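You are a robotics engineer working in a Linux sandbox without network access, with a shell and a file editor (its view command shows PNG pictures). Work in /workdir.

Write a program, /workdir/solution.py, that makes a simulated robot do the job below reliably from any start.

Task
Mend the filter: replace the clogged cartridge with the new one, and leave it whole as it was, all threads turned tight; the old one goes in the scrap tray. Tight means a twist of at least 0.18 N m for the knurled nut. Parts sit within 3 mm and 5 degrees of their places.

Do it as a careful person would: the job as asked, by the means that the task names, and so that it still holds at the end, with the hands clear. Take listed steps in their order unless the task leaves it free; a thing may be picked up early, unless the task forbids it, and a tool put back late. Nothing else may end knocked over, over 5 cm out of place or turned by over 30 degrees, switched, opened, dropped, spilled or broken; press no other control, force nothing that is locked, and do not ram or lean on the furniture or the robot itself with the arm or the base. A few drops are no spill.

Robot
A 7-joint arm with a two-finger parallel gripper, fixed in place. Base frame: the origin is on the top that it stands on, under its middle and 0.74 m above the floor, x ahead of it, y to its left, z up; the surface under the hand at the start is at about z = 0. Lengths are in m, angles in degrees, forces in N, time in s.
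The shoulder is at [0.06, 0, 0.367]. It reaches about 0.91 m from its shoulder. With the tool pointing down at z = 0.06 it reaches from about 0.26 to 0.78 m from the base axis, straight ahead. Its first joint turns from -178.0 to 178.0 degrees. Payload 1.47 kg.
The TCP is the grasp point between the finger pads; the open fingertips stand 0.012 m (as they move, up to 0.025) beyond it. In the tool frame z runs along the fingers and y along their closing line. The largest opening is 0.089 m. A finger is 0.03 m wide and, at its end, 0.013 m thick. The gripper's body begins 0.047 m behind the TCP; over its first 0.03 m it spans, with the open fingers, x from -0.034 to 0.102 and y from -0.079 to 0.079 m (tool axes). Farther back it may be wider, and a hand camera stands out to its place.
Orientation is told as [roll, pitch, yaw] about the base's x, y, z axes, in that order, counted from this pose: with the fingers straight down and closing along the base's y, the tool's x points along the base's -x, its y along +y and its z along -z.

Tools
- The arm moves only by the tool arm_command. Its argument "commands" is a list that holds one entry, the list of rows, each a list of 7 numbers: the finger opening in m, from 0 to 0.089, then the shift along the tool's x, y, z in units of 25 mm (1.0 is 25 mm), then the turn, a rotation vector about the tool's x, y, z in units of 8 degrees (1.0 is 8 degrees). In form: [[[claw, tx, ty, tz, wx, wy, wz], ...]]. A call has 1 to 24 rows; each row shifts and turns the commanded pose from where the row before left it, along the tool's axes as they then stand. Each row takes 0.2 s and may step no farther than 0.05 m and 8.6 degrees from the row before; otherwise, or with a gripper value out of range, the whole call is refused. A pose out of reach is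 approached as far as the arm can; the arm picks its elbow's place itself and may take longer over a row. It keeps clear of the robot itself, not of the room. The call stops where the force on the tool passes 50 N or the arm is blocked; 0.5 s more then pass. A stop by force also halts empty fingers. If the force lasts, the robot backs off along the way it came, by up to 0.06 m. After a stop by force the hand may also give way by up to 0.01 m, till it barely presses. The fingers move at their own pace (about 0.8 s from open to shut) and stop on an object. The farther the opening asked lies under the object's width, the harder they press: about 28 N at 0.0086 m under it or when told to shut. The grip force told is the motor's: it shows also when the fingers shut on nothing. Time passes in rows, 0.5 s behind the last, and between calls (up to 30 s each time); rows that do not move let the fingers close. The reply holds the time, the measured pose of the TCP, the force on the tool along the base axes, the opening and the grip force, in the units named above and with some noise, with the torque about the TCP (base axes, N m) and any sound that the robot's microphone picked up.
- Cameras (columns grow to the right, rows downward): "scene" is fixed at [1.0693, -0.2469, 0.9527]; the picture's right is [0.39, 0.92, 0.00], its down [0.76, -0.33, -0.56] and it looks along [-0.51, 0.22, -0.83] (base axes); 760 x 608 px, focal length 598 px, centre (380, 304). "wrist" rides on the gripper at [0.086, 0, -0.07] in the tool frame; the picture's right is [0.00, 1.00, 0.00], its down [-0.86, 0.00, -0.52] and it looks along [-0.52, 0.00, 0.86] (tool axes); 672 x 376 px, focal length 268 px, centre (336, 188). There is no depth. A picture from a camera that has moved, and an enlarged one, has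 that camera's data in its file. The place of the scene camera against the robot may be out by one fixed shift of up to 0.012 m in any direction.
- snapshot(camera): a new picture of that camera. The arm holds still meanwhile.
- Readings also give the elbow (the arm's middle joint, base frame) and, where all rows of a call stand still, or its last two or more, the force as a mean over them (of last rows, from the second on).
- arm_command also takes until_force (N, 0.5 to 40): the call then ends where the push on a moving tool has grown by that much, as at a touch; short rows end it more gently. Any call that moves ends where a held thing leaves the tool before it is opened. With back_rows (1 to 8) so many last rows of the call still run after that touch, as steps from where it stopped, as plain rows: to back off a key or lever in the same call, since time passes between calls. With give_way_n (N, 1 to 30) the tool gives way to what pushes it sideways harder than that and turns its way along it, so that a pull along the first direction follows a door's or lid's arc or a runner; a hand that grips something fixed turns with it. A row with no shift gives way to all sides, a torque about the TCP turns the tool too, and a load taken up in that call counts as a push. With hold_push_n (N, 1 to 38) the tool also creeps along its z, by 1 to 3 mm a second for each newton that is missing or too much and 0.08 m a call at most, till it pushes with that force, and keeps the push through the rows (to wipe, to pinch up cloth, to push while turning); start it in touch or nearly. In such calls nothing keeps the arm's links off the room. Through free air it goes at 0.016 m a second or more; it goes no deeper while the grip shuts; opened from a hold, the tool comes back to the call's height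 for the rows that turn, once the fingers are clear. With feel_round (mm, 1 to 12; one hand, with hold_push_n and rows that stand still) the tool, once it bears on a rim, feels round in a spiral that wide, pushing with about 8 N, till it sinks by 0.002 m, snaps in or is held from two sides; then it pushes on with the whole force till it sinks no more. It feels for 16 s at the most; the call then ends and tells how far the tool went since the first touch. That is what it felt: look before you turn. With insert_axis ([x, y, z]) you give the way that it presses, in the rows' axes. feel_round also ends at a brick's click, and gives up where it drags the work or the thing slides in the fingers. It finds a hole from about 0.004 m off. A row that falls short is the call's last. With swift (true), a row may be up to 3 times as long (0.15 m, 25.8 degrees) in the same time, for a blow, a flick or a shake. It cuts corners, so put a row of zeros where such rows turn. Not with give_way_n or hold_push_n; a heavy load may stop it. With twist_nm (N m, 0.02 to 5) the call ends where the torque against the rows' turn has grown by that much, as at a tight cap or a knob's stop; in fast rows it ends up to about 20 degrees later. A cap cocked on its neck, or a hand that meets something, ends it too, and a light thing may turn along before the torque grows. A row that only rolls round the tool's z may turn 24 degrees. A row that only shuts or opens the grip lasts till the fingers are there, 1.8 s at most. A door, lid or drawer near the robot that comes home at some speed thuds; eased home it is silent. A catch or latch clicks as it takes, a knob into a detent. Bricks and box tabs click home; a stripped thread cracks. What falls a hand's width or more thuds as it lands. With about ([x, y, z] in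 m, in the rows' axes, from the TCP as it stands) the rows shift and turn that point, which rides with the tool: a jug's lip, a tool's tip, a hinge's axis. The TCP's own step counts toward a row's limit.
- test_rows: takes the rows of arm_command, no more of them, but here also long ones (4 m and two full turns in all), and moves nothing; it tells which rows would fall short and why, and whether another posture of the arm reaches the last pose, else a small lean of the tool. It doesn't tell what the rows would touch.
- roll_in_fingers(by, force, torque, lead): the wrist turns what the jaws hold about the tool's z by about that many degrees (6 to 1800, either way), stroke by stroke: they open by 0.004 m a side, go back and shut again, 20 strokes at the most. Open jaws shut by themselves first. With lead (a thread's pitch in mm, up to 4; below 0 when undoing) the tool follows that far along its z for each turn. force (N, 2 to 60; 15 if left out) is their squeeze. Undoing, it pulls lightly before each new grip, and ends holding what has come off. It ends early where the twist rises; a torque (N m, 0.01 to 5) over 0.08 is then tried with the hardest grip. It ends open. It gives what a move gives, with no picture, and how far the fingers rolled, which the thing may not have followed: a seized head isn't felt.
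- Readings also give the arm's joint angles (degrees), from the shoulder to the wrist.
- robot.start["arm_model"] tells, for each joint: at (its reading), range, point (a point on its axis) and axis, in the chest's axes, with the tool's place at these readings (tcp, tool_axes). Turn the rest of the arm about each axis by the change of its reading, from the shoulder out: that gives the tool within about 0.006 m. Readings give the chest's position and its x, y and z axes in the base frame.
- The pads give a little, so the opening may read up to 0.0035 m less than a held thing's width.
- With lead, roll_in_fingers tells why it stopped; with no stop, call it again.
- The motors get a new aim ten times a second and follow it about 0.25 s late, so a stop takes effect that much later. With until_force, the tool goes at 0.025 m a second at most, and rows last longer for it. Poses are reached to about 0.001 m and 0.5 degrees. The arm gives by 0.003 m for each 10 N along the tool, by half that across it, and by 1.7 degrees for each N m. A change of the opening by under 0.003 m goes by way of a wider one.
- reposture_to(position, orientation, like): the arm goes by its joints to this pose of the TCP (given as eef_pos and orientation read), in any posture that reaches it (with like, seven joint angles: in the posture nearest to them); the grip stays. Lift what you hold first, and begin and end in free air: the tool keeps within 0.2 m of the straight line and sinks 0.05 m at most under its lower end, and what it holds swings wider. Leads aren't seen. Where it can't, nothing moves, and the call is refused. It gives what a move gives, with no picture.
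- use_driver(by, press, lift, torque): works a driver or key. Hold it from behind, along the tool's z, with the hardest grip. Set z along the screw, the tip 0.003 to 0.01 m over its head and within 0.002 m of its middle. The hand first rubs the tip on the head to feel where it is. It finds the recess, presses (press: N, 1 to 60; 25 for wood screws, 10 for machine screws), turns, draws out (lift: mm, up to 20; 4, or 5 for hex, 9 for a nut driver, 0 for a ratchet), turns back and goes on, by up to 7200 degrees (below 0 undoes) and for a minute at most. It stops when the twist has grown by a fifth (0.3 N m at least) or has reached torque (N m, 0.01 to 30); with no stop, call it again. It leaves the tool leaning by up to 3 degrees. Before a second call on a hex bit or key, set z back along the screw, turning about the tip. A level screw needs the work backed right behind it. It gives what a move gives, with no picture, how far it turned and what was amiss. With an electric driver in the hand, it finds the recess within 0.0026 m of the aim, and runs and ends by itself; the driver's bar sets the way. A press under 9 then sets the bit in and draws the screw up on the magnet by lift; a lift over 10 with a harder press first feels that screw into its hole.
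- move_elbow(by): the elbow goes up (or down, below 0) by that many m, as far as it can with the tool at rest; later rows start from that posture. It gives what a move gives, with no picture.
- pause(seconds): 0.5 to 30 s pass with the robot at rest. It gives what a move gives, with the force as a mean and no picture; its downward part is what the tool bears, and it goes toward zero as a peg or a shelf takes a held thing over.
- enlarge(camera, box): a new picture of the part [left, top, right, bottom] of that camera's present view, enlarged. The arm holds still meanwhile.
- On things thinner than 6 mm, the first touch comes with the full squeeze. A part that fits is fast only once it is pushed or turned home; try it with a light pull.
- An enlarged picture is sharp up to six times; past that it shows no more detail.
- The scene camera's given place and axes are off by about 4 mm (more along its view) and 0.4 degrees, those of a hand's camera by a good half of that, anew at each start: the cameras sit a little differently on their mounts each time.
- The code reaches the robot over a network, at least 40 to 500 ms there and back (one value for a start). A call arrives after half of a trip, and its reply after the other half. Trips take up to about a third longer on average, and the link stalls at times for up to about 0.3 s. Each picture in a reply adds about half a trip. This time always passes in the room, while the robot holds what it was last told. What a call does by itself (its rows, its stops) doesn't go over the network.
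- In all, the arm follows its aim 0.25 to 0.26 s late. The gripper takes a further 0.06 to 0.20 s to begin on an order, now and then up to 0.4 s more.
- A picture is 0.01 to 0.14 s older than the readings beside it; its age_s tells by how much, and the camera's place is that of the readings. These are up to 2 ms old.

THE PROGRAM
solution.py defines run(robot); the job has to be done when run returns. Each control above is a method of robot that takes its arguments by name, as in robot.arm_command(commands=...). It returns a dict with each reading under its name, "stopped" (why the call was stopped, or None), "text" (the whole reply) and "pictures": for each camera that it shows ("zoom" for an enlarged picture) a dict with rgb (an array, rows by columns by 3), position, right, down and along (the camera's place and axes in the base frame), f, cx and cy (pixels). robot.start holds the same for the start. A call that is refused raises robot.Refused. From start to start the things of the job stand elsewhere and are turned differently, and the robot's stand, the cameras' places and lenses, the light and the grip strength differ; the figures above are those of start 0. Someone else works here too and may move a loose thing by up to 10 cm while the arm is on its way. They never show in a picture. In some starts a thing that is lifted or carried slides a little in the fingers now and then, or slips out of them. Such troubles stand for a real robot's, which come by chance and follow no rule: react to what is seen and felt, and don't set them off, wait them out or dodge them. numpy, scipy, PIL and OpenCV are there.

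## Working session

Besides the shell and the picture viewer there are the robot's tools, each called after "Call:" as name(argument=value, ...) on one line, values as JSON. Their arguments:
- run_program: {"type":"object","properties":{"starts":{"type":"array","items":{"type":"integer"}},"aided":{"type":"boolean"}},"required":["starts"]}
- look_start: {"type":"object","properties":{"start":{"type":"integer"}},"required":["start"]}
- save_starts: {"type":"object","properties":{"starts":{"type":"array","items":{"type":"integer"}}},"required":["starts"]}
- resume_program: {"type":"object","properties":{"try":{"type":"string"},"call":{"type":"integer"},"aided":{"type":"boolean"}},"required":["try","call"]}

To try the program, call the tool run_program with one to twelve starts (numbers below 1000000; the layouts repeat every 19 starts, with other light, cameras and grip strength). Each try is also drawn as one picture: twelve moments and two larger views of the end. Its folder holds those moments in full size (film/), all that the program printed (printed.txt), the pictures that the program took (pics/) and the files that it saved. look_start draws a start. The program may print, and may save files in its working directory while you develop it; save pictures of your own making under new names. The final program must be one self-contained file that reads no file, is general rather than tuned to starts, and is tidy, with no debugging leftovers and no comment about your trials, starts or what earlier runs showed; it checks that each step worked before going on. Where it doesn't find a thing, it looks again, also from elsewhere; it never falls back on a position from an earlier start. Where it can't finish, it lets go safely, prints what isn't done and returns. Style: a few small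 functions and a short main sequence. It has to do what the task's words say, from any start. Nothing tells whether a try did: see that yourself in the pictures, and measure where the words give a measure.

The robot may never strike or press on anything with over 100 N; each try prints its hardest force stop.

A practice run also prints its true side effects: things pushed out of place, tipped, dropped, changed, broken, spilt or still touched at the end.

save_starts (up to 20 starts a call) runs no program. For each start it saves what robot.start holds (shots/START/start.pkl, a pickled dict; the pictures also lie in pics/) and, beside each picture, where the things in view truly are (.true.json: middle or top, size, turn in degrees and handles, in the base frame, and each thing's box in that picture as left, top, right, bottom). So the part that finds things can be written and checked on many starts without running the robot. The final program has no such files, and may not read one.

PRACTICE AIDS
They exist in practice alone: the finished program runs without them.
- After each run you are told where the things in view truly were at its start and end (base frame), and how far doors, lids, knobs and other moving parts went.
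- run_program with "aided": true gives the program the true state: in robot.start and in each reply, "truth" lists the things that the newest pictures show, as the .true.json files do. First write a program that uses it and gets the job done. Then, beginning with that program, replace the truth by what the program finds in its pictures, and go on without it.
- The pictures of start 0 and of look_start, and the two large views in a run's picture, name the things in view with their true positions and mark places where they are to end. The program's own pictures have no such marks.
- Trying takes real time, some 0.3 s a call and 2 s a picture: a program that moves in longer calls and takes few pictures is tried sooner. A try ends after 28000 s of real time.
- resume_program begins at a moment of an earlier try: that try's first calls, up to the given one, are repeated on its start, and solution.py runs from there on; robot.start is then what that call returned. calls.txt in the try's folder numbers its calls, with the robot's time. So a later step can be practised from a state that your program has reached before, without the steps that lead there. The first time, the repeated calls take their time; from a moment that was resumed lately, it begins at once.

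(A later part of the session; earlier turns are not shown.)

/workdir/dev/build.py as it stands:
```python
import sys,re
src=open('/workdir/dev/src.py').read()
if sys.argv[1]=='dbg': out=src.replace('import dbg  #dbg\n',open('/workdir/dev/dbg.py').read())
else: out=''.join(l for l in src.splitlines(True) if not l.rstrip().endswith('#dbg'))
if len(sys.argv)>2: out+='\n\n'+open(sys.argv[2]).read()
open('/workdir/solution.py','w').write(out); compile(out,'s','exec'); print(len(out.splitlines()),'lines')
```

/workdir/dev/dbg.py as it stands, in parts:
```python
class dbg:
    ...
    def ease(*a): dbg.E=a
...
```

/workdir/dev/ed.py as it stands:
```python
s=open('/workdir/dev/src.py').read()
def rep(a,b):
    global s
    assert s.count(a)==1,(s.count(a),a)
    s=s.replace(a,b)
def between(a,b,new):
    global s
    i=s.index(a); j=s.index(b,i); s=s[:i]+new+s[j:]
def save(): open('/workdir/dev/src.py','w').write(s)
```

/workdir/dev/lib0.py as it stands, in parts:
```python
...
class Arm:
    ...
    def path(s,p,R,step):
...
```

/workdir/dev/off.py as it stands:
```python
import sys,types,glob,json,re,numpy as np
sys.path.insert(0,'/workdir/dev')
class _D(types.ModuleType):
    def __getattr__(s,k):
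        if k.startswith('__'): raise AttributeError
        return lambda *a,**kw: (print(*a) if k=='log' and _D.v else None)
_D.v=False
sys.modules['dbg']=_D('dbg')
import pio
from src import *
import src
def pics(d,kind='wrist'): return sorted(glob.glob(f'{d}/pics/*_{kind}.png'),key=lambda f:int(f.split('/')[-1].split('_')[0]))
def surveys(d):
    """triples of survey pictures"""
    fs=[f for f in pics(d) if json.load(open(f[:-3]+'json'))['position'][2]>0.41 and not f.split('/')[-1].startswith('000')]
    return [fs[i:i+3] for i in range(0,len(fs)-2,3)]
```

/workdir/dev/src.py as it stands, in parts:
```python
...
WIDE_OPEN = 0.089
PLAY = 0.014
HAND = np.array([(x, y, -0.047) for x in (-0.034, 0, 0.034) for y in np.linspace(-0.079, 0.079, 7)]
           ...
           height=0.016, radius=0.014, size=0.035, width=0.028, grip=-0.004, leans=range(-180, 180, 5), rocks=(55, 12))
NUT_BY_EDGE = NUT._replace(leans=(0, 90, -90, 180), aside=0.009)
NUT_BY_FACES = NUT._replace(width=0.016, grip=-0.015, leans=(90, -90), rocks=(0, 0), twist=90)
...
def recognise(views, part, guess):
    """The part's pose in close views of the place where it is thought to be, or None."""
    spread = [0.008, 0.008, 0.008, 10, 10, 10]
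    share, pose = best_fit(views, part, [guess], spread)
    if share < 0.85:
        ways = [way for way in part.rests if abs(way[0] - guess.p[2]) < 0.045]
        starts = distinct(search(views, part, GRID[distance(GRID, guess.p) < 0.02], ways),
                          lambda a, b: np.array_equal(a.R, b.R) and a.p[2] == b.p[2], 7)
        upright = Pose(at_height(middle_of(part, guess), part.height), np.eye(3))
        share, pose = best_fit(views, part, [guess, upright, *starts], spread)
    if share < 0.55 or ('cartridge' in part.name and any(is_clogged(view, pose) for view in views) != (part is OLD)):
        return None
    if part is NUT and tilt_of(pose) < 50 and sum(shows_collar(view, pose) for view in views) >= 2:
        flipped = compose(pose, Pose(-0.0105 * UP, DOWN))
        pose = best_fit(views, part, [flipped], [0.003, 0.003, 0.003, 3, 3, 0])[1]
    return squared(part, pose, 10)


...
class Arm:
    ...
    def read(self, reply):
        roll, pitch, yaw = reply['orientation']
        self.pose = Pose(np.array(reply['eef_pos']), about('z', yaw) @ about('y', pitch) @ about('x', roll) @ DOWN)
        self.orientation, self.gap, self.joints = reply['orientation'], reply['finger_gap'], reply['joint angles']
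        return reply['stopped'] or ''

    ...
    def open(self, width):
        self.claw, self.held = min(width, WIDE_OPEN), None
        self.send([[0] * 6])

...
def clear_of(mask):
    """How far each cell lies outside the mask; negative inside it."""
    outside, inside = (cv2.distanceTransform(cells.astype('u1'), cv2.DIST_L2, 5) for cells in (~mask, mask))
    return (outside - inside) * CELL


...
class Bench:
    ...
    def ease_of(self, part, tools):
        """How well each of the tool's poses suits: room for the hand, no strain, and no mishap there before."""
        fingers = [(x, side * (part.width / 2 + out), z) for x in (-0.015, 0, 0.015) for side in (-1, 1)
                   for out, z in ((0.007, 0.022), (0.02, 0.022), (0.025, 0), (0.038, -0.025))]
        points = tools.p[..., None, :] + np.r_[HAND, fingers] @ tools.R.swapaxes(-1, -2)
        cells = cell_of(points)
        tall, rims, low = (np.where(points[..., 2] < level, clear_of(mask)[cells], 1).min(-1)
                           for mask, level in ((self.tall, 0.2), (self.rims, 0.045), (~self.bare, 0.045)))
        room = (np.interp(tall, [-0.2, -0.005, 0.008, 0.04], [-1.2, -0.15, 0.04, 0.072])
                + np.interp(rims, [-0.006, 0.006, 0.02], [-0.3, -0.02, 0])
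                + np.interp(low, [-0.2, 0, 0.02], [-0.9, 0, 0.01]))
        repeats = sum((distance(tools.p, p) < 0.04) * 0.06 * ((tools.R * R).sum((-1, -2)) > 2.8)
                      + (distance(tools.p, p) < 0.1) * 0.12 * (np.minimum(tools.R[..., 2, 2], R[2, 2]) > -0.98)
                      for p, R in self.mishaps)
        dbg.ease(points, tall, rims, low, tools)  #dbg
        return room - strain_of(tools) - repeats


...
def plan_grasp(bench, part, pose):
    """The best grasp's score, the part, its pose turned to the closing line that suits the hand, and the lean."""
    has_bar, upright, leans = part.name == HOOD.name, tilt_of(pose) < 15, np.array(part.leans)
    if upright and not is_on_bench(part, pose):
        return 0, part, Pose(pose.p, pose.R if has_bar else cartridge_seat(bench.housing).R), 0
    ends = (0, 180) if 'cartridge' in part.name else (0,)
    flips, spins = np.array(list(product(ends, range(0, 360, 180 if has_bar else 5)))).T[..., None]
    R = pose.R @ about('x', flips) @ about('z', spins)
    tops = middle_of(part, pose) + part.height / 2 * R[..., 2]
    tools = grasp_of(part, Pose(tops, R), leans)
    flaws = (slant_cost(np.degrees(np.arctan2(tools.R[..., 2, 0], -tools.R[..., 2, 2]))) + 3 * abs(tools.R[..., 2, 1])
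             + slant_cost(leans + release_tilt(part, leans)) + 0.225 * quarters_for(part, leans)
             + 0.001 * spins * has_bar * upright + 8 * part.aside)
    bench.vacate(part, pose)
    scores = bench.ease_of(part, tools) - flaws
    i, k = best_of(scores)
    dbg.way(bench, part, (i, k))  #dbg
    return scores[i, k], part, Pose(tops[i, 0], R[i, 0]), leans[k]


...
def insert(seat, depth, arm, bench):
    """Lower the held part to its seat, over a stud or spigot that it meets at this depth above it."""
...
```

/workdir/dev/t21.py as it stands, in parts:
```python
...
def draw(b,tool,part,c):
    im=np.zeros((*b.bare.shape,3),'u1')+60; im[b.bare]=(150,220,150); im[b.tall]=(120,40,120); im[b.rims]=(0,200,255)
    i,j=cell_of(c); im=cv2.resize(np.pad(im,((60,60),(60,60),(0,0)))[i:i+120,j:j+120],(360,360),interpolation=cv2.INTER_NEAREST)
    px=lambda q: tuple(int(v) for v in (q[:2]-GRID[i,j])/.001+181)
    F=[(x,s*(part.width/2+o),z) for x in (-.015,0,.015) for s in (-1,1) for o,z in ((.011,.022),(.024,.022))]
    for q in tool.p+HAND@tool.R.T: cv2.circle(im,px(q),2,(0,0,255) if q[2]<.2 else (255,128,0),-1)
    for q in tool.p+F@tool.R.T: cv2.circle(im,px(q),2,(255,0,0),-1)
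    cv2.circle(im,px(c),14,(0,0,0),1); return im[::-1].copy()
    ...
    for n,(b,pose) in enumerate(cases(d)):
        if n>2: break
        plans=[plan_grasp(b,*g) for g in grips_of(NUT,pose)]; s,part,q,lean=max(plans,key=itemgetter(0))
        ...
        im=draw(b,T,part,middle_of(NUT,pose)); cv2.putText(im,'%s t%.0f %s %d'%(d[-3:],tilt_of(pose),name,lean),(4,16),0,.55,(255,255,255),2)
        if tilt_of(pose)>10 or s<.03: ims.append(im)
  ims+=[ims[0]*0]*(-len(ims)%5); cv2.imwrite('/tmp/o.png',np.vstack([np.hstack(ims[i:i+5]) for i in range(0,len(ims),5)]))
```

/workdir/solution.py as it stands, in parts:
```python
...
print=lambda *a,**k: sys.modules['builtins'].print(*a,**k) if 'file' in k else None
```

View /tmp/o.png

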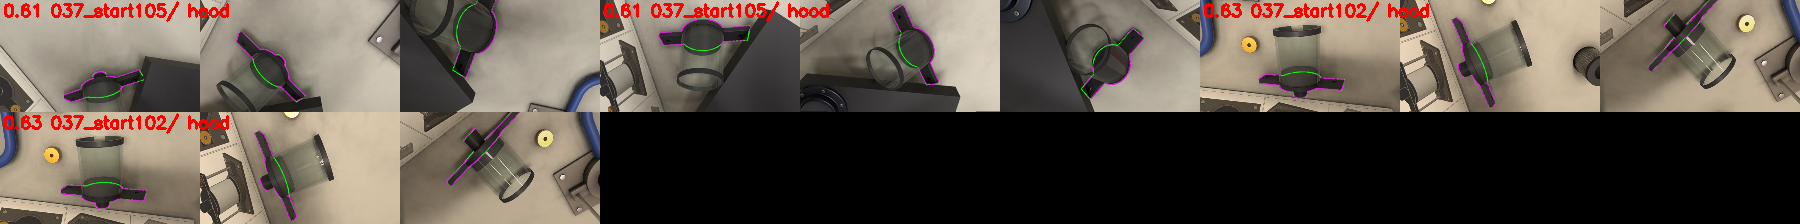

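```bash
cd /workdir; python3 - <<'E'
import sys
sys.path.insert(0,'dev')
from ed import *
rep("PLAY = 0.014","PLAY = 0.011")
rep("if share < 0.55 or ('cartridge'","if share < 0.5 or ('cartridge'")
rep("((0.007, 0.022), (0.02, 0.022), (0.025, 0), (0.038, -0.025))","((0.005, 0.022), (0.018, 0.022), (0.021, 0), (0.036, -0.025))")
rep("[-0.006, 0.006, 0.02], [-0.3, -0.02, 0]","[-0.007, 0.003, 0.02], [-0.5, -0.04, 0]")
rep("aside=0.009","aside=0.011")
rep("8 * part.aside","7 * part.aside")
save()
E
sed -i 's/for o,z in ((.011,.022),(.024,.022))/for o,z in ((.005,.022),(.018,.022))/; s/if n>2: break/if n>4: break/; s/for m in re.finditer(.zzzwwwz.,kinds):/for m in re.finditer("zzzwwwz",kinds):/; s/if tilt_of(pose)>10 or s<.03:/if s<-.25:/' dev/t21.py
time python3 dev/t21.py runs/039_start{101,107,111,109} runs/038_start{102,105,107,108,109,111} | sed 's/np.float64//g'
```

```text
101 [0.54  0.3   0.008] tilt 0  0 [(0.06), (-0.02), (-3.85)] J [ 0. 31. -3.] -> 0.00 m tilt 0 ease 0.06 [ 0. 31.  0.]
101 [0.659 0.356 0.008] tilt 0  10 [(-0.21), (-0.3), (-3.68)] J [ 0. 51. 80.] -> 0.12 m tilt 0 ease 0.05 [  0.  16. -11.]
101 [0.518 0.23  0.014] tilt 90 FACES 90 [(-0.4), (-0.35), (-0.23)] J [  0.  32. -18.] -> 0.11 m tilt 90 ease 0.08 [ 0. 10.  0.]
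101 [0.447 0.18  0.015] tilt 90 FACES 90 [(-0.51), (-0.59), (-0.23)] J [ 0. 12.  0.] -> 0.01 m tilt 90 ease 0.06 [ 0. 12. 20.]
101 [0.42  0.157 0.015] tilt 90  -85 [(-0.02), (-0.2), (-0.15)] J [ 0.  9. 95.] -> 0.07 m tilt 55 ease 0.07 [-34.  42. -19.]
107 [0.337 0.504 0.008] tilt 0  0 [(0.08), (0.0), (-3.94)] J [ 0. 32. -1.] -> 0.00 m tilt 0 ease 0.08 [ 0. 32. -0.]
107 [0.287 0.381 0.009] tilt 180  155 [(-0.77), (-0.82), (-4.57)] J [-38.  39. -34.] -> 0.18 m tilt 102 ease 0.03 [  51.   76. -136.]
111 [ 0.095 -0.563  0.008] tilt 0  0 [(0.07), (0.0), (-3.89)] J [-0. 30. -1.] -> 0.02 m tilt 0 ease 0.08 [ 0. 32.  0.]
111 [ 0.098 -0.657  0.009] tilt 0  0 [(0.08), (-0.0), (-4.3)] J [ 0. 46. 71.] -> 0.07 m tilt 0 ease 0.08 [ 0. 34.  0.]
111 [ 0.177 -0.623  0.015] tilt 90  -85 [(-0.06), (-0.16), (-0.15)] J [ 0. 45. 93.] -> 0.07 m tilt 55 ease 0.08 [12. 82. 20.]
111 [ 0.153 -0.575  0.009] tilt 0  0 [(0.08), (0.0), (-4.88)] J [ 0. 33. -6.] -> 0.01 m tilt 0 ease 0.08 [  0.  33. -10.]
111 [ 0.084 -0.513  0.008] tilt 0  0 [(0.04), (-0.03), (-4.66)] J [  0.  24. -61.] -> 0.06 m tilt 0 ease 0.08 [ 0. 32.  0.]
109 [ 0.395 -0.132  0.008] tilt 0  0 [(0.07), (-0.01), (-3.42)] J [ 0.  5. 59.] -> 0.00 m tilt 0 ease 0.07 [ 0.  6. 60.]
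109 [ 0.424 -0.164  0.009] tilt 0  0 [(-0.02), (-0.06), (-3.21)] J [  0.  10. -99.] -> 0.04 m tilt 0 ease 0.08 [ 0.  8. 20.]
109 [ 0.556 -0.271  0.014] tilt 90  -85 [(-0.11), (-0.36), (-0.16)] J [ 0. 35. 91.] -> 0.03 m tilt 55 ease 0.08 [ 4. 84.  7.]
109 [ 0.629 -0.367  0.014] tilt 90  -85 [(-0.01), (-0.26), (-0.16)] J [  0.  53. 107.] -> 0.11 m tilt 55 ease 0.08 [16. 79. 27.]
109 [ 0.597 -0.381  0.009] tilt 0  0 [(0.08), (0.0), (-4.91)] J [ 0. 46.  1.] -> 0.08 m tilt 0 ease 0.08 [ 0. 32.  0.]
102 [ 0.4   -0.517  0.009] tilt 0  0 [(0.03), (-0.05), (-4.14)] J [  0.  39. -78.] -> 0.03 m tilt 0 ease 0.05 [ 0. 35. 30.]
102 [ 0.324 -0.526  0.017] tilt 180  150 [(-0.68), (-0.9), (-4.4)] J [-36.  55. -49.] -> 0.15 m tilt 102 ease -0.36 [  88.   40. -138.]
105 [0.192 0.36  0.008] tilt 0  0 [(0.07), (-0.0), (-3.53)] J [  0.   8. -32.] -> 0.02 m tilt 0 ease 0.08 [  0.   9. -20.]
105 [0.246 0.322 0.015] tilt 90 EDGE -90 [(-0.77), (-0.59), (-0.61)] J [   0.    7. -117.] -> 0.09 m tilt 90 ease 0.07 [  0.   9. -10.]
107 [0.336 0.504 0.008] tilt 0  0 [(0.08), (0.0), (-4.15)] J [ 0. 32.  1.] -> 0.00 m tilt 0 ease 0.08 [ 0. 32. -0.]
107 [0.352 0.525 0.008] tilt 0  0 [(0.07), (0.0), (-3.76)] J [ 0. 36. 61.] -> 0.05 m tilt 0 ease 0.08 [  0.  29. -30.]
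107 [0.281 0.547 0.008] tilt 180  155 [(-0.51), (-0.53), (-13.43)] J [18. 69. 33.] -> 0.06 m tilt 102 ease 0.02 [  52.   75. -137.]
108 [ 0.552 -0.     0.009] tilt 0  0 [(0.07), (-0.01), (-3.23)] J [ 0. 21. 59.] -> 0.00 m tilt 0 ease 0.07 [ 0. 21. 60.]
109 [ 0.395 -0.133  0.009] tilt 0  0 [(0.07), (-0.02), (-3.71)] J [ 0.  6. 59.] -> 0.00 m tilt 0 ease 0.07 [ 0.  6. 60.]
109 [ 0.328 -0.197  0.016] tilt 90  -80 [(-0.45), (-0.57), (-0.86)] J [  0. -16.  26.] -> 0.19 m tilt 55 ease 0.08 [ 0. 66.  0.]
111 [ 0.097 -0.551  0.009] tilt 0  0 [(0.06), (-0.01), (-3.71)] J [ 0. 29. -2.] -> 0.03 m tilt 0 ease 0.08 [ 0. 32.  0.]
111 [ 0.112 -0.421  0.009] tilt 180  155 [(-0.83), (-0.91), (-4.02)] J [-22.  46. -22.] -> 0.17 m tilt 102 ease 0.02 [  45.   83. -139.]
real	1m52.806s
user	1m49.653s
sys	0m2.449s
```

View /tmp/o.png

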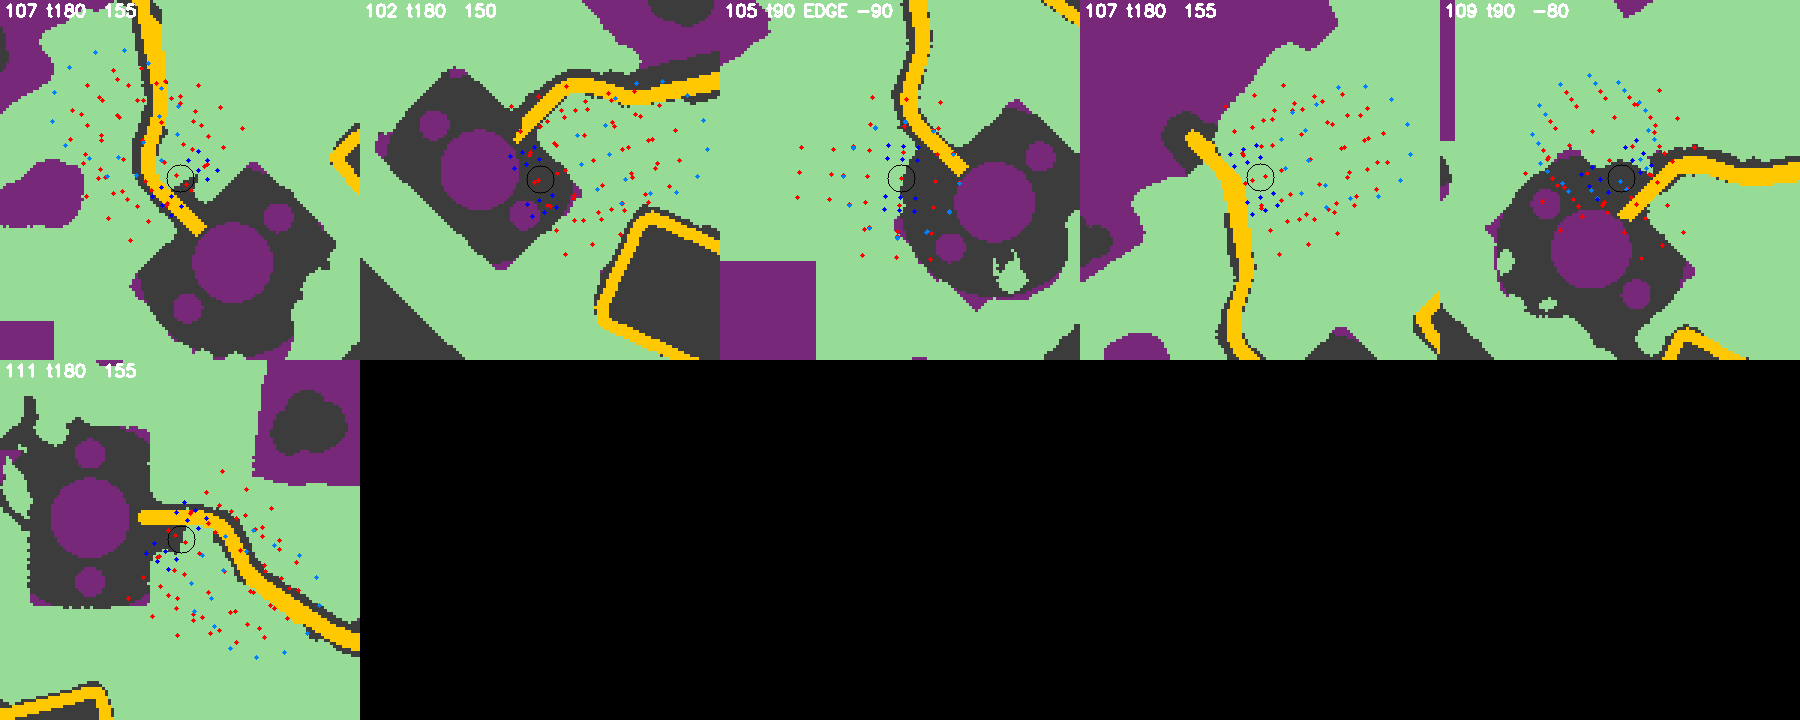

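```bash
cd /workdir; python3 - <<'E'
import sys
sys.path.insert(0,'dev')
from ed import *
between("        tall, rims, low = (np.where","        repeats = ","""        tall, rims, low = (np.where(points[..., 2] < level, clear_of(mask)[cells], 1)
                           for mask, level in ((self.tall, 0.2), (self.rims, 0.045), (~self.bare, 0.045)))
        room = (np.interp(tall.min(-1), [-0.2, -0.005, 0.008, 0.04], [-1.2, -0.15, 0.04, 0.072])
                + np.interp(rims, [-0.006, 0.003, 0.015], [-0.25, -0.005, 0]).sum(-1)
                + np.interp(low.min(-1), [-0.2, 0, 0.02], [-0.9, 0, 0.01]))
""")
rep("dbg.ease(points, tall, rims, low, tools)","dbg.ease(points, tall.min(-1), rims.min(-1), low.min(-1), tools)")
save()
E
time python3 dev/t21.py runs/039_start{101,107} runs/038_start{102,103,105,107,109,111} | sed 's/np.float64//g' | grep -v "tilt 0  0"
```

```text
101 [0.659 0.356 0.008] tilt 0  10 [(-0.21), (-0.3), (-3.66)] J [ 0. 51. 80.] -> 0.12 m tilt 0 ease 0.05 [  0.  16. -11.]
101 [0.518 0.23  0.014] tilt 90 FACES 90 [(-0.43), (-0.32), (-0.21)] J [  0.  32. -18.] -> 0.11 m tilt 90 ease 0.08 [ 0. 10.  0.]
101 [0.447 0.18  0.015] tilt 90 FACES 90 [(-0.93), (-0.65), (-0.2)] J [ 0. 12.  0.] -> 0.01 m tilt 90 ease 0.06 [ 0. 12. 20.]
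101 [0.42  0.157 0.015] tilt 90  -85 [(-0.02), (-0.19), (-0.15)] J [ 0.  9. 95.] -> 0.00 m tilt 55 ease 0.06 [ 5. 57.  4.]
107 [0.287 0.381 0.009] tilt 180 EDGE 180 [(-0.92), (-0.8), (-4.57)] J [ 0. 16. 24.] -> 0.13 m tilt 180 ease 0.04 [  0.  30. 109.]
102 [ 0.324 -0.526  0.017] tilt 180  160 [(-0.66), (-0.89), (-4.27)] J [-28.  46. -57.] -> 0.12 m tilt 102 ease -0.40 [  54.   81. -136.]
103 [0.376 0.58  0.015] tilt 90 FACES -90 [(-0.19), (-0.47), (-0.17)] J [  0.  56. -57.] -> 0.01 m tilt 90 ease 0.07 [  0.  46. -10.]
105 [0.246 0.322 0.015] tilt 90 EDGE -90 [(-0.65), (-0.57), (-0.59)] J [   0.    7. -117.] -> 0.09 m tilt 90 ease 0.07 [  0.   9. -10.]
107 [0.281 0.547 0.008] tilt 180  155 [(-0.49), (-0.5), (-13.42)] J [18. 69. 33.] -> 0.06 m tilt 102 ease 0.02 [  52.   75. -137.]
109 [ 0.328 -0.197  0.016] tilt 90  -80 [(-0.43), (-0.57), (-1.49)] J [  0. -16.  26.] -> 0.19 m tilt 55 ease 0.08 [ 0. 66.  0.]
111 [ 0.112 -0.421  0.009] tilt 180 EDGE 180 [(-1.1), (-0.89), (-4.37)] J [ 0. 14. 13.] -> 0.17 m tilt 180 ease 0.06 [  0.  33. 109.]
real	1m23.168s
user	1m20.953s
sys	0m2.190s
```

View /tmp/o.png

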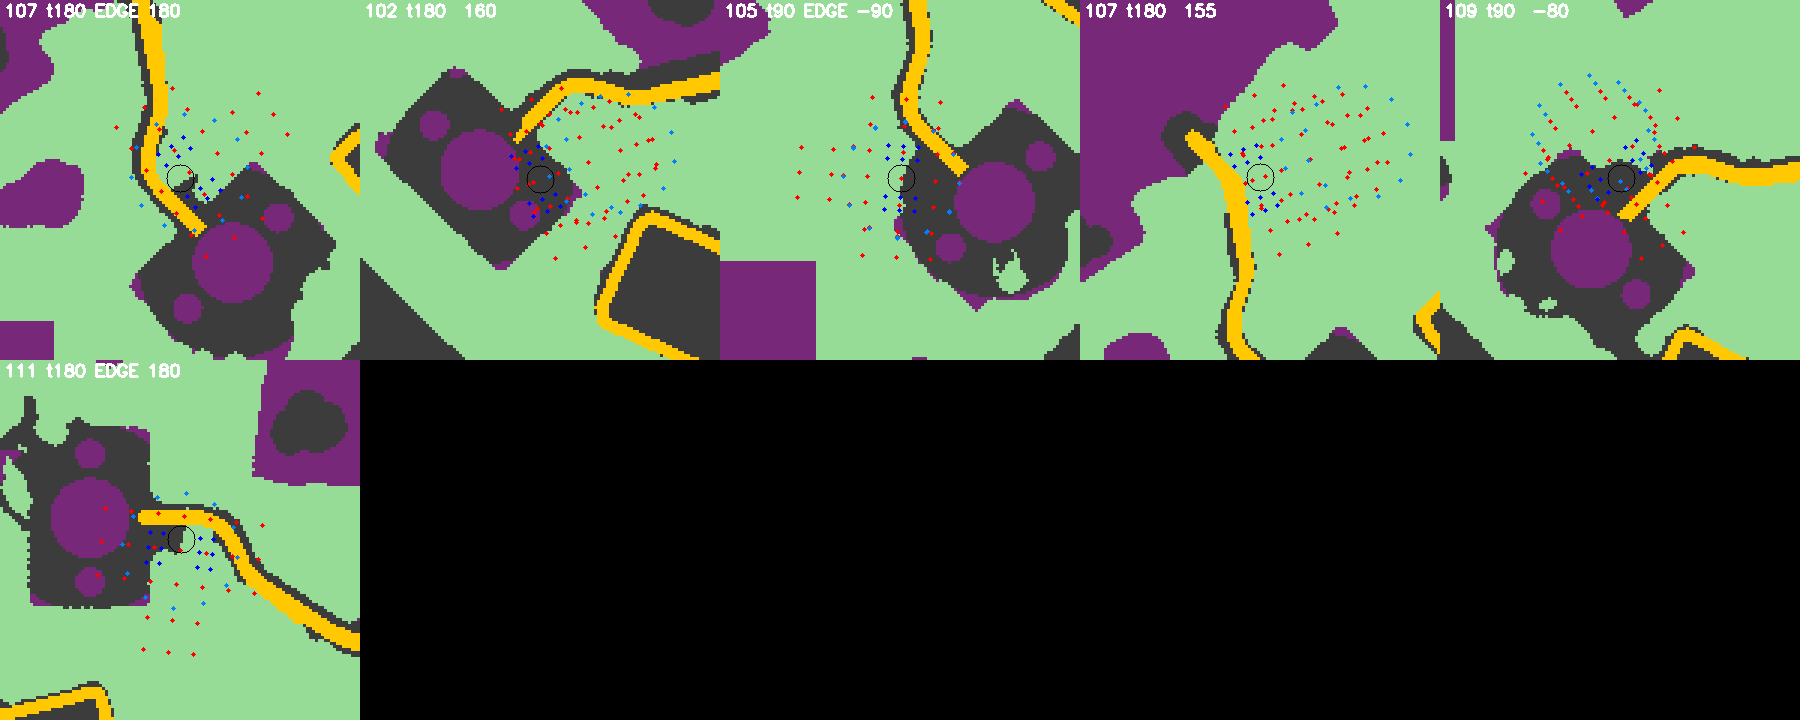

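```bash
cd /workdir; python3 dev/build.py final; awk 'length>120{print FILENAME": "FNR": "length}' solution.py; python3 -m pyflakes solution.py 2>&1 | head; python3 - <<'E'
import ast,re,collections
s=open('/workdir/solution.py').read(); t=ast.parse(s)
names=[n.name for n in ast.walk(t) if isinstance(n,(ast.FunctionDef,ast.ClassDef))]+[x.id for n in t.body if isinstance(n,ast.Assign) for x in ast.walk(n.targets[0]) if isinstance(x,ast.Name)]
print([n for n in names if len(re.findall(r'\b'+n+r'\b',s))<2])
print(sorted([(n.end_lineno-n.lineno+1,n.name) for n in ast.walk(t) if isinstance(n,ast.FunctionDef)])[-8:])
E
grep -n "dbg" solution.py; python3 dev/build.py dbg; cp dev/src.py dev/src_v7.py
```

```text
1164 lines
python3.13: No module named pyflakes
['run']
[(16, 'search'), (17, 'look'), (17, 'plan_grasp'), (19, 'fit'), (20, 'insert'), (22, 'bring'), (25, 'calibrate'), (26, 'pick')]
1291 lines
```

Call:
run_program(starts=[87,90,91,92,93,94,95,96,97,98,99,112])

```text
start 87: the program ran to its end; ended at 1929 s after 755 calls; force stops 0; side effects: none; picture: runs/040_start87/film.png
truly, at the start (base frame, m): new cartridge middle [0.231, 0.296, 0.035], turned -49.0 degrees; filter hood middle [0.375, 0.403, 0.09], turned 45.0 degrees; knurled nut middle [0.329, 0.358, 0.133], turned 45.0 degrees; knurled nut middle [0.42, 0.448, 0.133], turned 45.0 degrees; clogged cartridge middle [0.375, 0.403, 0.065], turned 45.0 degrees; scrap tray top [0.53, 0.601, 0.004], turned 18.0 degrees
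truly, at the end (base frame, m): new cartridge middle [0.375, 0.403, 0.065], turned 33.0 degrees; filter hood middle [0.374, 0.404, 0.09], turned 45.0 degrees; knurled nut middle [0.329, 0.358, 0.133], turned 105.0 degrees; knurled nut middle [0.42, 0.448, 0.133], turned -60.0 degrees; clogged cartridge middle [0.546, 0.61, 0.039], turned 50.0 degrees; scrap tray top [0.53, 0.601, 0.004], turned 18.0 degrees; leaflet middle [0.036, 0.474, 0.133], turned 31.0 degrees; scrap tray middle [0.53, 0.601, 0.018], turned 18.0 degrees
974 INSERT hood 0.0085
1059 RETRY the fingers did not get the nut [0.3953 0.5425 0.0297]
Trying again: the fingers did not get the nut.
The filter is mended.

start 90: the program ran to its end; ended at 2081 s after 678 calls; force stops 0; side effects: none; picture: runs/040_start90/film.png
truly, at the start (base frame, m): new cartridge middle [0.128, -0.196, 0.035], turned 133.0 degrees; filter hood middle [0.297, -0.269, 0.09], turned -45.0 degrees; knurled nut middle [0.252, -0.223, 0.133], turned -45.0 degrees; knurled nut middle [0.342, -0.314, 0.133], turned -45.0 degrees; clogged cartridge middle [0.297, -0.269, 0.065], turned -45.0 degrees; scrap tray top [0.423, -0.436, 0.004], turned -29.0 degrees; leaflet middle [0.284, 0.192, 0.133], turned -54.0 degrees
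truly, at the end (base frame, m): new cartridge middle [0.297, -0.269, 0.065], turned -153.0 degrees; filter hood middle [0.297, -0.27, 0.09], turned -45.0 degrees; knurled nut middle [0.252, -0.223, 0.133], turned 168.0 degrees; knurled nut middle [0.342, -0.314, 0.133], turned -95.0 degrees; clogged cartridge middle [0.427, -0.456, 0.039], turned -122.0 degrees; scrap tray top [0.424, -0.436, 0.004], turned -29.0 degrees; scrap tray middle [0.424, -0.436, 0.018], turned -29.0 degrees
The filter is mended.

start 91: the program ran to its end; ended at 1917 s after 671 calls; force stops 0; side effects: none; picture: runs/040_start91/film.png
truly, at the start (base frame, m): new cartridge middle [0.395, -0.567, 0.035], turned -10.0 degrees; filter hood middle [0.375, -0.403, 0.09], turned 135.0 degrees; knurled nut middle [0.42, -0.448, 0.133], turned 135.0 degrees; knurled nut middle [0.329, -0.358, 0.133], turned 135.0 degrees; clogged cartridge middle [0.375, -0.403, 0.065], turned 135.0 degrees; scrap tray top [0.125, -0.324, 0.004], turned 145.0 degrees; scrap tray middle [0.125, -0.324, 0.018], turned 145.0 degrees
truly, at the end (base frame, m): new cartridge middle [0.375, -0.404, 0.065], turned 20.0 degrees; filter hood middle [0.375, -0.404, 0.09], turned 135.0 degrees; knurled nut middle [0.42, -0.448, 0.133], turned 14.0 degrees; knurled nut middle [0.329, -0.358, 0.133], turned -16.0 degrees; clogged cartridge middle [0.123, -0.336, 0.039], turned 90.0 degrees; scrap tray top [0.125, -0.324, 0.004], turned 145.0 degrees; scrap tray middle [0.125, -0.324, 0.018], turned 145.0 degrees; leaflet middle [0.312, -0.811, 0.133], turned 134.0 degrees
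The filter is mended.

start 92: the program ran to its end; ended at 1843 s after 650 calls; force stops 0; side effects: none; picture: runs/040_start92/film.png
truly, at the start (base frame, m): new cartridge middle [0.038, -0.217, 0.035], turned 17.0 degrees; filter hood middle [0.02, -0.4, 0.09], turned -90.0 degrees; knurled nut middle [0.02, -0.336, 0.133], turned -90.0 degrees; knurled nut middle [0.02, -0.464, 0.133], turned -90.0 degrees; clogged cartridge middle [0.02, -0.4, 0.065], turned -90.0 degrees; scrap tray top [-0.01, -0.655, 0.004], turned -76.0 degrees
truly, at the end (base frame, m): new cartridge middle [0.02, -0.401, 0.065], turned 2.0 degrees; filter hood middle [0.019, -0.401, 0.09], turned -90.0 degrees; knurled nut middle [0.02, -0.336, 0.133], turned -146.0 degrees; knurled nut middle [0.02, -0.464, 0.133], turned 135.0 degrees; clogged cartridge middle [-0.006, -0.659, 0.039], turned -126.0 degrees; scrap tray top [-0.01, -0.655, 0.004], turned -76.0 degrees; scrap tray middle [-0.01, -0.655, 0.018], turned -76.0 degrees
The filter is mended.

start 93: the program ran to its end; ended at 1857 s after 689 calls; force stops 0; side effects: none; picture: runs/040_start93/film.png
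truly, at the start (base frame, m): new cartridge middle [0.491, 0.22, 0.035], turned 15.0 degrees; filter hood middle [0.55, 0.02, 0.09], turned 0.0 degrees; knurled nut middle [0.486, 0.02, 0.133], turned 0.0 degrees; knurled nut middle [0.614, 0.02, 0.133], turned 0.0 degrees; clogged cartridge middle [0.55, 0.02, 0.065], turned 0.0 degrees; scrap tray top [0.844, 0.045, 0.004], turned 31.0 degrees
truly, at the end (base frame, m): new cartridge middle [0.551, 0.019, 0.065], turned 0.0 degrees; filter hood middle [0.55, 0.02, 0.09], turned 0.0 degrees; knurled nut middle [0.486, 0.02, 0.133], turned 152.0 degrees; knurled nut middle [0.614, 0.02, 0.133], turned -139.0 degrees; clogged cartridge middle [0.858, 0.028, 0.039], turned 3.0 degrees; scrap tray middle [0.844, 0.045, 0.018], turned 31.0 degrees
The filter is mended.

start 94: the program ran to its end; ended at 1965 s after 712 calls; force stops 0; side effects: none; picture: runs/040_start94/film.png
truly, at the start (base frame, m): new cartridge middle [0.37, 0.078, 0.035], turned 80.0 degrees; filter hood middle [0.55, 0.02, 0.09], turned 0.0 degrees; knurled nut middle [0.486, 0.02, 0.133], turned 0.0 degrees; knurled nut middle [0.614, 0.02, 0.133], turned 0.0 degrees; clogged cartridge middle [0.55, 0.02, 0.065], turned 0.0 degrees; scrap tray top [0.823, 0.085, 0.004], turned -35.0 degrees
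truly, at the end (base frame, m): new cartridge middle [0.551, 0.021, 0.065], turned 5.0 degrees; filter hood middle [0.549, 0.021, 0.09], turned 0.0 degrees; knurled nut middle [0.486, 0.02, 0.133], turned 75.0 degrees; knurled nut middle [0.614, 0.02, 0.133], turned -43.0 degrees; clogged cartridge middle [0.836, 0.086, 0.039], turned 7.0 degrees; scrap tray top [0.823, 0.085, 0.004], turned -35.0 degrees; leaflet middle [0.268, 0.339, 0.133], turned -2.0 degrees; scrap tray middle [0.823, 0.085, 0.018], turned -35.0 degrees
The filter is mended.

start 95: the program ran to its end; ended at 2131 s after 744 calls; force stops 0; side effects: none; picture: runs/040_start95/film.png
truly, at the start (base frame, m): new cartridge middle [0.699, -0.058, 0.035], turned -28.0 degrees; filter hood middle [0.55, 0.02, 0.09], turned 0.0 degrees; knurled nut middle [0.486, 0.02, 0.133], turned 0.0 degrees; knurled nut middle [0.614, 0.02, 0.133], turned 0.0 degrees; clogged cartridge middle [0.55, 0.02, 0.065], turned 0.0 degrees; scrap tray top [0.847, -0.001, 0.004], turned 15.0 degrees
truly, at the end (base frame, m): new cartridge middle [0.551, 0.02, 0.065], turned -28.0 degrees; filter hood middle [0.551, 0.02, 0.09], turned 0.0 degrees; knurled nut middle [0.486, 0.02, 0.133], turned 36.0 degrees; knurled nut middle [0.614, 0.02, 0.133], turned 147.0 degrees; clogged cartridge middle [0.862, 0.008, 0.039], turned -28.0 degrees; scrap tray top [0.848, -0.001, 0.004], turned 14.0 degrees
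985 RETRY the fingers did not get the new cartridge [0.6988 -0.0576 0.0746]
Trying again: the fingers did not get the new cartridge.
1235 INSERT hood 0.0088
1252 INSERT hood 0.0084
1268 INSERT hood 0.0078
The filter is mended.

start 96: the program ran to its end; ended at 2119 s after 703 calls; force stops 0; side effects: none; picture: runs/040_start96/film.png
truly, at the start (base frame, m): new cartridge middle [0.321, 0.238, 0.035], turned 0.0 degrees; filter hood middle [0.41, 0.368, 0.09], turned 45.0 degrees; knurled nut middle [0.365, 0.323, 0.133], turned 45.0 degrees; knurled nut middle [0.455, 0.413, 0.133], turned 45.0 degrees; clogged cartridge middle [0.41, 0.368, 0.065], turned 45.0 degrees; scrap tray top [0.51, 0.541, 0.004], turned 55.0 degrees
truly, at the end (base frame, m): new cartridge middle [0.411, 0.368, 0.065], turned -57.0 degrees; filter hood middle [0.409, 0.369, 0.09], turned 45.0 degrees; knurled nut middle [0.365, 0.323, 0.133], turned 133.0 degrees; knurled nut middle [0.455, 0.413, 0.133], turned -153.0 degrees; clogged cartridge middle [0.509, 0.534, 0.039], turned 49.0 degrees; scrap tray top [0.51, 0.541, 0.004], turned 55.0 degrees; scrap tray middle [0.51, 0.541, 0.018], turned 55.0 degrees
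The filter is mended.

start 97: the program ran to its end; ended at 1930 s after 646 calls; force stops 0; side effects: none; picture: runs/040_start97/film.png
truly, at the start (base frame, m): new cartridge middle [0.731, 0.273, 0.035], turned 35.0 degrees; filter hood middle [0.55, 0.28, 0.09], turned -180.0 degrees; knurled nut middle [0.614, 0.28, 0.133], turned -180.0 degrees; knurled nut middle [0.486, 0.28, 0.133], turned -180.0 degrees; clogged cartridge middle [0.55, 0.28, 0.065], turned -180.0 degrees; scrap tray top [0.288, 0.32, 0.004], turned 165.0 degrees; scrap tray middle [0.288, 0.32, 0.018], turned 165.0 degrees
truly, at the end (base frame, m): new cartridge middle [0.55, 0.28, 0.065], turned 8.0 degrees; filter hood middle [0.551, 0.281, 0.09], turned 180.0 degrees; knurled nut middle [0.614, 0.28, 0.133], turned 167.0 degrees; knurled nut middle [0.486, 0.28, 0.133], turned 84.0 degrees; clogged cartridge middle [0.288, 0.314, 0.039], turned 164.0 degrees; scrap tray top [0.288, 0.32, 0.004], turned 165.0 degrees; scrap tray middle [0.288, 0.32, 0.018], turned 165.0 degrees
The filter is mended.

start 98: the program ran to its end; ended at 2048 s after 695 calls; force stops 0; side effects: none; picture: runs/040_start98/film.png
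truly, at the start (base frame, m): new cartridge middle [0.303, 0.066, 0.035], turned 38.0 degrees; filter hood middle [0.45, 0.02, 0.09], turned 0.0 degrees; knurled nut middle [0.386, 0.02, 0.133], turned 0.0 degrees; knurled nut middle [0.514, 0.02, 0.133], turned 0.0 degrees; clogged cartridge middle [0.45, 0.02, 0.065], turned 0.0 degrees; scrap tray top [0.635, 0.057, 0.004], turned 0.0 degrees
truly, at the end (base frame, m): new cartridge middle [0.45, 0.02, 0.065], turned 37.0 degrees; filter hood middle [0.449, 0.021, 0.09], turned 0.0 degrees; knurled nut middle [0.386, 0.02, 0.133], turned 140.0 degrees; knurled nut middle [0.514, 0.02, 0.133], turned 99.0 degrees; clogged cartridge middle [0.646, 0.058, 0.039], turned 6.0 degrees; scrap tray top [0.635, 0.057, 0.004], turned 0.0 degrees; scrap tray middle [0.635, 0.057, 0.018], turned 0.0 degrees; leaflet middle [0.274, 0.371, 0.133], turned 4.0 degrees
1131 INSERT hood 0.0078
1144 INSERT hood 0.0084
The filter is mended.

start 99: the program ran to its end; ended at 1880 s after 721 calls; force stops 0; side effects: none; picture: runs/040_start99/film.png
truly, at the start (base frame, m): new cartridge middle [0.504, -0.08, 0.035], turned 82.0 degrees; filter hood middle [0.55, 0.02, 0.09], turned 0.0 degrees; knurled nut middle [0.486, 0.02, 0.133], turned 0.0 degrees; knurled nut middle [0.614, 0.02, 0.133], turned 0.0 degrees; clogged cartridge middle [0.55, 0.02, 0.065], turned 0.0 degrees; scrap tray top [0.79, 0.059, 0.004], turned -18.0 degrees; leaflet middle [0.367, 0.295, 0.133], turned 14.0 degrees
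truly, at the end (base frame, m): new cartridge middle [0.551, 0.02, 0.065], turned 177.0 degrees; filter hood middle [0.55, 0.02, 0.09], turned 0.0 degrees; knurled nut middle [0.486, 0.02, 0.133], turned -144.0 degrees; knurled nut middle [0.614, 0.02, 0.133], turned -132.0 degrees; clogged cartridge middle [0.779, 0.059, 0.039], turned 5.0 degrees; scrap tray top [0.79, 0.059, 0.004], turned -18.0 degrees; leaflet middle [0.367, 0.295, 0.133], turned 14.0 degrees; scrap tray middle [0.79, 0.059, 0.018], turned -18.0 degrees
1024 RETRY the fingers did not get the nut [0.6477 0.1069 0.0288]
Trying again: the fingers did not get the nut.
The filter is mended.

start 112: the program ran to its end; ended at 1721 s after 663 calls; force stops 0; side effects: none; picture: runs/040_start112/film.png
truly, at the start (base frame, m): new cartridge middle [0.491, 0.22, 0.035], turned 15.0 degrees; filter hood middle [0.55, 0.02, 0.09], turned 0.0 degrees; knurled nut middle [0.486, 0.02, 0.133], turned 0.0 degrees; knurled nut middle [0.614, 0.02, 0.133], turned 0.0 degrees; clogged cartridge middle [0.55, 0.02, 0.065], turned 0.0 degrees; scrap tray top [0.844, 0.045, 0.004], turned 31.0 degrees; leaflet middle [0.184, 0.365, 0.133], turned 2.0 degrees
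truly, at the end (base frame, m): new cartridge middle [0.551, 0.02, 0.065], turned 3.0 degrees; filter hood middle [0.551, 0.021, 0.09], turned 0.0 degrees; knurled nut middle [0.486, 0.02, 0.133], turned -145.0 degrees; knurled nut middle [0.614, 0.02, 0.133], turned -136.0 degrees; clogged cartridge middle [0.858, 0.039, 0.039], turned 6.0 degrees; scrap tray middle [0.844, 0.045, 0.018], turned 31.0 degrees
The filter is mended.
```

```bash
cd /workdir; for s in 87 95 98; do echo "== $s"; grep -E "calib" runs/040_start$s/log.txt | cut -c1-200; awk '/put_the_hood_on/{p=1} /put_the_nuts_on/{p=0} p' runs/040_start$s/log.txt | grep -E "hold|touch|feel|push|INSERT|found|stop" | cut -c1-150; done; for s in 87 95 99; do echo "== $s"; grep -B6 -A12 "BADGRIP" runs/040_start$s/log.txt | grep -vE "way|elbow|trace|truth" | cut -c1-140; done
```

```text
== 87
  43.1 calib [0.375 0.4029 0.125] -134.9 mount [-0.676 -1.969 -0.4309] [0.1431 0.1168 0.0677] rms 0.1931 14
 909.5 found hood [0.2057 0.3832 0.0477] tilt 0 yaw -220.1
 955.3 hold hood [-0.2825 0.2861 28.26] [0.0706 -2.067 0.4575] 0.9672
 962.4 hold hood [-0.4523 0.2134 28.3] [0.1295 -0.9646 0.3823] 0.9504
 972.3 touch hood 8.798 [-0.36 1.121]
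 973.8 push hood 8.498 [-0.56 1.721]
 973.8 !! INSERT hood 0.0085
 977.5 hold hood [-0.709 0.0117 28.18] [0.269 -1.077 0.4558] 0.9187
 988.6 touch hood -0.1845 [-0.6078 0.0838]
1004.4 found hood [0.375 0.4031 0.0776] tilt 0 yaw -45
== 95
  57.3 calib [0.5503 0.02 0.125] -0.0235 mount [0.5836 2.287 -4.296] [0.1784 -0.1639 -0.113] rms 0.0968 14
1160.1 found hood [0.4215 0.1922 0.0475] tilt 0 yaw -152.4
1213.7 hold hood [0.2684 0.0797 28.35] [-0.2314 -0.1094 -0.1604] 0.918
1221.3 hold hood [0.0878 0.1396 28.25] [-0.2578 -0.495 -0.1493] 0.7333
1232.8 touch hood 8.652 [0.2292 0.559]
1234.7 push hood 8.752 [0.5292 0.559]
1234.7 !! INSERT hood 0.0088
1238.8 hold hood [0.0571 0.2874 28.56] [-0.2428 -0.76 -0.062] 0.775
1250.1 touch hood 8.541 [0.4829 0.363]
1252.0 push hood 8.441 [0.9829 0.463]
1252.0 !! INSERT hood 0.0084
1256.1 hold hood [-0.0301 0.1938 28.95] [-0.292 -0.4043 -0.1342] 0.775
1265.9 touch hood 7.853 [0.7625 0.3012]
1267.5 push hood 7.753 [0.9625 0.3012]
1267.5 !! INSERT hood 0.0078
1271.8 hold hood [0.1151 0.2092 28.53] [-0.2853 -0.7102 -0.1552] 0.775
1285.8 touch hood -0.8315 [0.2841 -0.3043]
1303.9 found hood [0.5511 0.02 0.0767] tilt 0 yaw -90.01
== 98
  44.0 calib [0.4494 0.02 0.125] 179.9 mount [0.7828 -1.06 -0.7384] [0.2068 -0.1784 -0.1302] rms 0.1035 14
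1060.7 found hood [0.3843 0.1681 0.0475] tilt 0 yaw -142.5
1110.6 hold hood [0.9327 -0.8843 29.43] [-0.2788 -1.308 0.1459] 0.959
1118.0 hold hood [0.9668 -0.424 29.46] [-0.2972 -0.6444 0.1612] 0.9274
1128.9 touch hood 7.952 [-0.0962 0.1668]
1130.6 push hood 7.753 [0.4038 -0.0332]
1130.6 !! INSERT hood 0.0078
1134.8 hold hood [0.5162 -0.5062 29.49] [-0.477 -0.7208 0.1052] 0.935
1142.9 touch hood 8.523 [0.5301 0.2564]
1144.5 push hood 8.423 [0.3301 0.2564]
1144.5 !! INSERT hood 0.0084
1148.5 hold hood [1 -0.5344 29.37] [-0.321 -0.9891 0.0474] 0.9508
1159.1 touch hood 0.0591 [-0.8158 0.3767]
1176.3 found hood [0.4488 0.0211 0.0769] tilt 0 yaw -90.08
== 87
1029.6 pick nut  lean -15 turn 52.24 tilt 0 width 0.028
1044.8   fit053 nut 1 [0.0072 0.5405 -0.2317] tilt 0.0 share 1.00
1059.4 BADGRIP nut 0
1059.4 !! RETRY the fingers did not get the nut [0.3953 0.5425 0.0297]
1065.5 guess nut [0.3966 0.5383 0.0169] tilt 0 score None
1076.0   fit054 nut 3 [-0.2006 -0.047 0.0287] tilt 0.0 share 0.01
1076.0   fit055 nut 3 [-0.2006 -0.047 0.0287] tilt 0.0 share 0.01
1087.7 guess nut [0.348 0.252 0.022] tilt 0 score 0.0942
1087.7 guess nut [0.399 0.63 0.014] tilt 0 score 0.0473
1099.6 short [0.368 0.5724 0.29] [0.3695 0.5711 0.2849] [70 39 -14 69 9 72 -75]
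1108.3   fit056 nut 3 [0.7542 -0.8588 2.144] tilt 0.2 share 0.95
1108.3 found nut [0.3998 0.6291 0.0081] tilt 0 yaw -0.0188
== 95
 941.5   pleats -0.0241
 941.5 found new cartridge [0.6997 -0.0577 0.0356] tilt 0 yaw 4.1
 954.3 pick new cartridge  lean 0 turn -0.7468 tilt 0 width 0.05
 967.1   fit041 new cartridge 1 [-0.658 0.2955 -1.178] tilt 0.0 share 0.98
 984.6 BADGRIP new cartridge 0
 984.6 !! RETRY the fingers did not get the new cartridge [0.6988 -0.0576 0.0746]
 990.9 guess new cartridge [0.6997 -0.0577 0.0706] tilt 0 score None
1003.6   fit042 new cartridge 3 [6.239 5.097 3.405] tilt 0.4 share 0.02
1003.6   fit043 new cartridge 3 [6.239 5.097 3.405] tilt 0.4 share 0.02
1017.8 guess new cartridge [0.714 0.018 0.072] tilt 0 score 0.652
1058.1   fit044 new cartridge 3 [1.933 0.1553 -1.52] tilt 0.1 share 1.00
1058.1   pleats -0.0099
1058.1   pleats -0.0319
1058.1   pleats -0.0195
1058.1 found new cartridge [0.7159 0.0181 0.0355] tilt 0 yaw -0.1085
== 99
 990.5 pick nut  lean 0 turn 78.81 tilt 0 width 0.028
1007.0   fit051 nut 1 [0.0449 0.2513 -0.2333] tilt 0.0 share 1.00
1024.0 BADGRIP nut 0
1024.0 !! RETRY the fingers did not get the nut [0.6477 0.1069 0.0288]
1030.0 guess nut [0.6475 0.107 0.0163] tilt 0 score None
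1039.8   fit052 nut 3 [0 -0 0] tilt 0.0 share 0.00
1039.8   fit053 nut 3 [0 -0 0] tilt 0.0 share 0.00
1051.1 guess nut [0.363 0.024 0.022] tilt 0 score 0.0911
1051.1 guess nut [0.702 0.165 0.014] tilt 0 score 0.0484
1066.3   fit054 nut 3 [0.4598 -1.661 2.249] tilt 1.1 share 0.90
1066.3 found nut [0.7024 0.1632 0.0083] tilt 0 yaw -1.623
```

```bash
cd /workdir; for f in runs/03[2-6]_start*/log.txt runs/040_start*/log.txt; do echo -n "$(echo $f | cut -c6-17) "; awk '/put_the_hood_on/{p=1} /put_the_nuts_on/{p=0} p' $f | grep -E "touch hood|feel hood|push hood" | awk '{printf "%s %.1f  ",$2,$4}'; echo; done
```

```text
032_start61/ touch 0.5  
032_start62/ touch 0.7  
032_start63/ 
032_start64/ touch 0.2  
032_start65/ touch 8.5  push -0.3  
032_start66/ touch -0.8  
032_start67/ touch -0.0  
032_start68/ touch -0.4  
032_start69/ touch -0.6  
032_start70/ touch 0.0  
032_start71/ touch 0.3  
032_start72/ touch 8.4  push 8.1  touch -0.7  
033_start73/ touch 8.4  push 0.0  
033_start74/ touch 0.3  
033_start82/ touch -0.1  
033_start88/ touch 0.3  
034_start73/ 
035_start75/ touch -0.3  
035_start76/ touch 0.2  
035_start77/ touch -0.6  
035_start78/ touch -0.7  
035_start79/ touch 0.0  
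035_start80/ touch -0.6  
035_start81/ touch -0.0  
035_start83/ touch 8.1  push -0.7  
035_start84/ touch -0.0  
035_start85/ touch 0.1  
035_start86/ touch -0.2  
035_start89/ touch 8.7  push -0.1  
036_start61/ 
036_start65/ 
036_start78/ 
036_start83/ 
040_start112 touch 28.4  feel -0.6  
040_start87/ touch 8.8  push 8.5  touch -0.2  
040_start90/ touch 8.6  push -0.4  
040_start91/ touch 7.6  push -0.5  
040_start92/ touch 0.0  
040_start93/ touch 0.2  
040_start94/ touch 0.1  
040_start95/ touch 8.7  push 8.8  touch 8.5  push 8.4  touch 7.9  push 7.8  touch -0.8  
040_start96/ touch 0.7  
040_start97/ touch -0.4  
040_start98/ touch 8.0  push 7.8  touch 8.5  push 8.4  touch 0.1  
040_start99/ touch -0.2  
```

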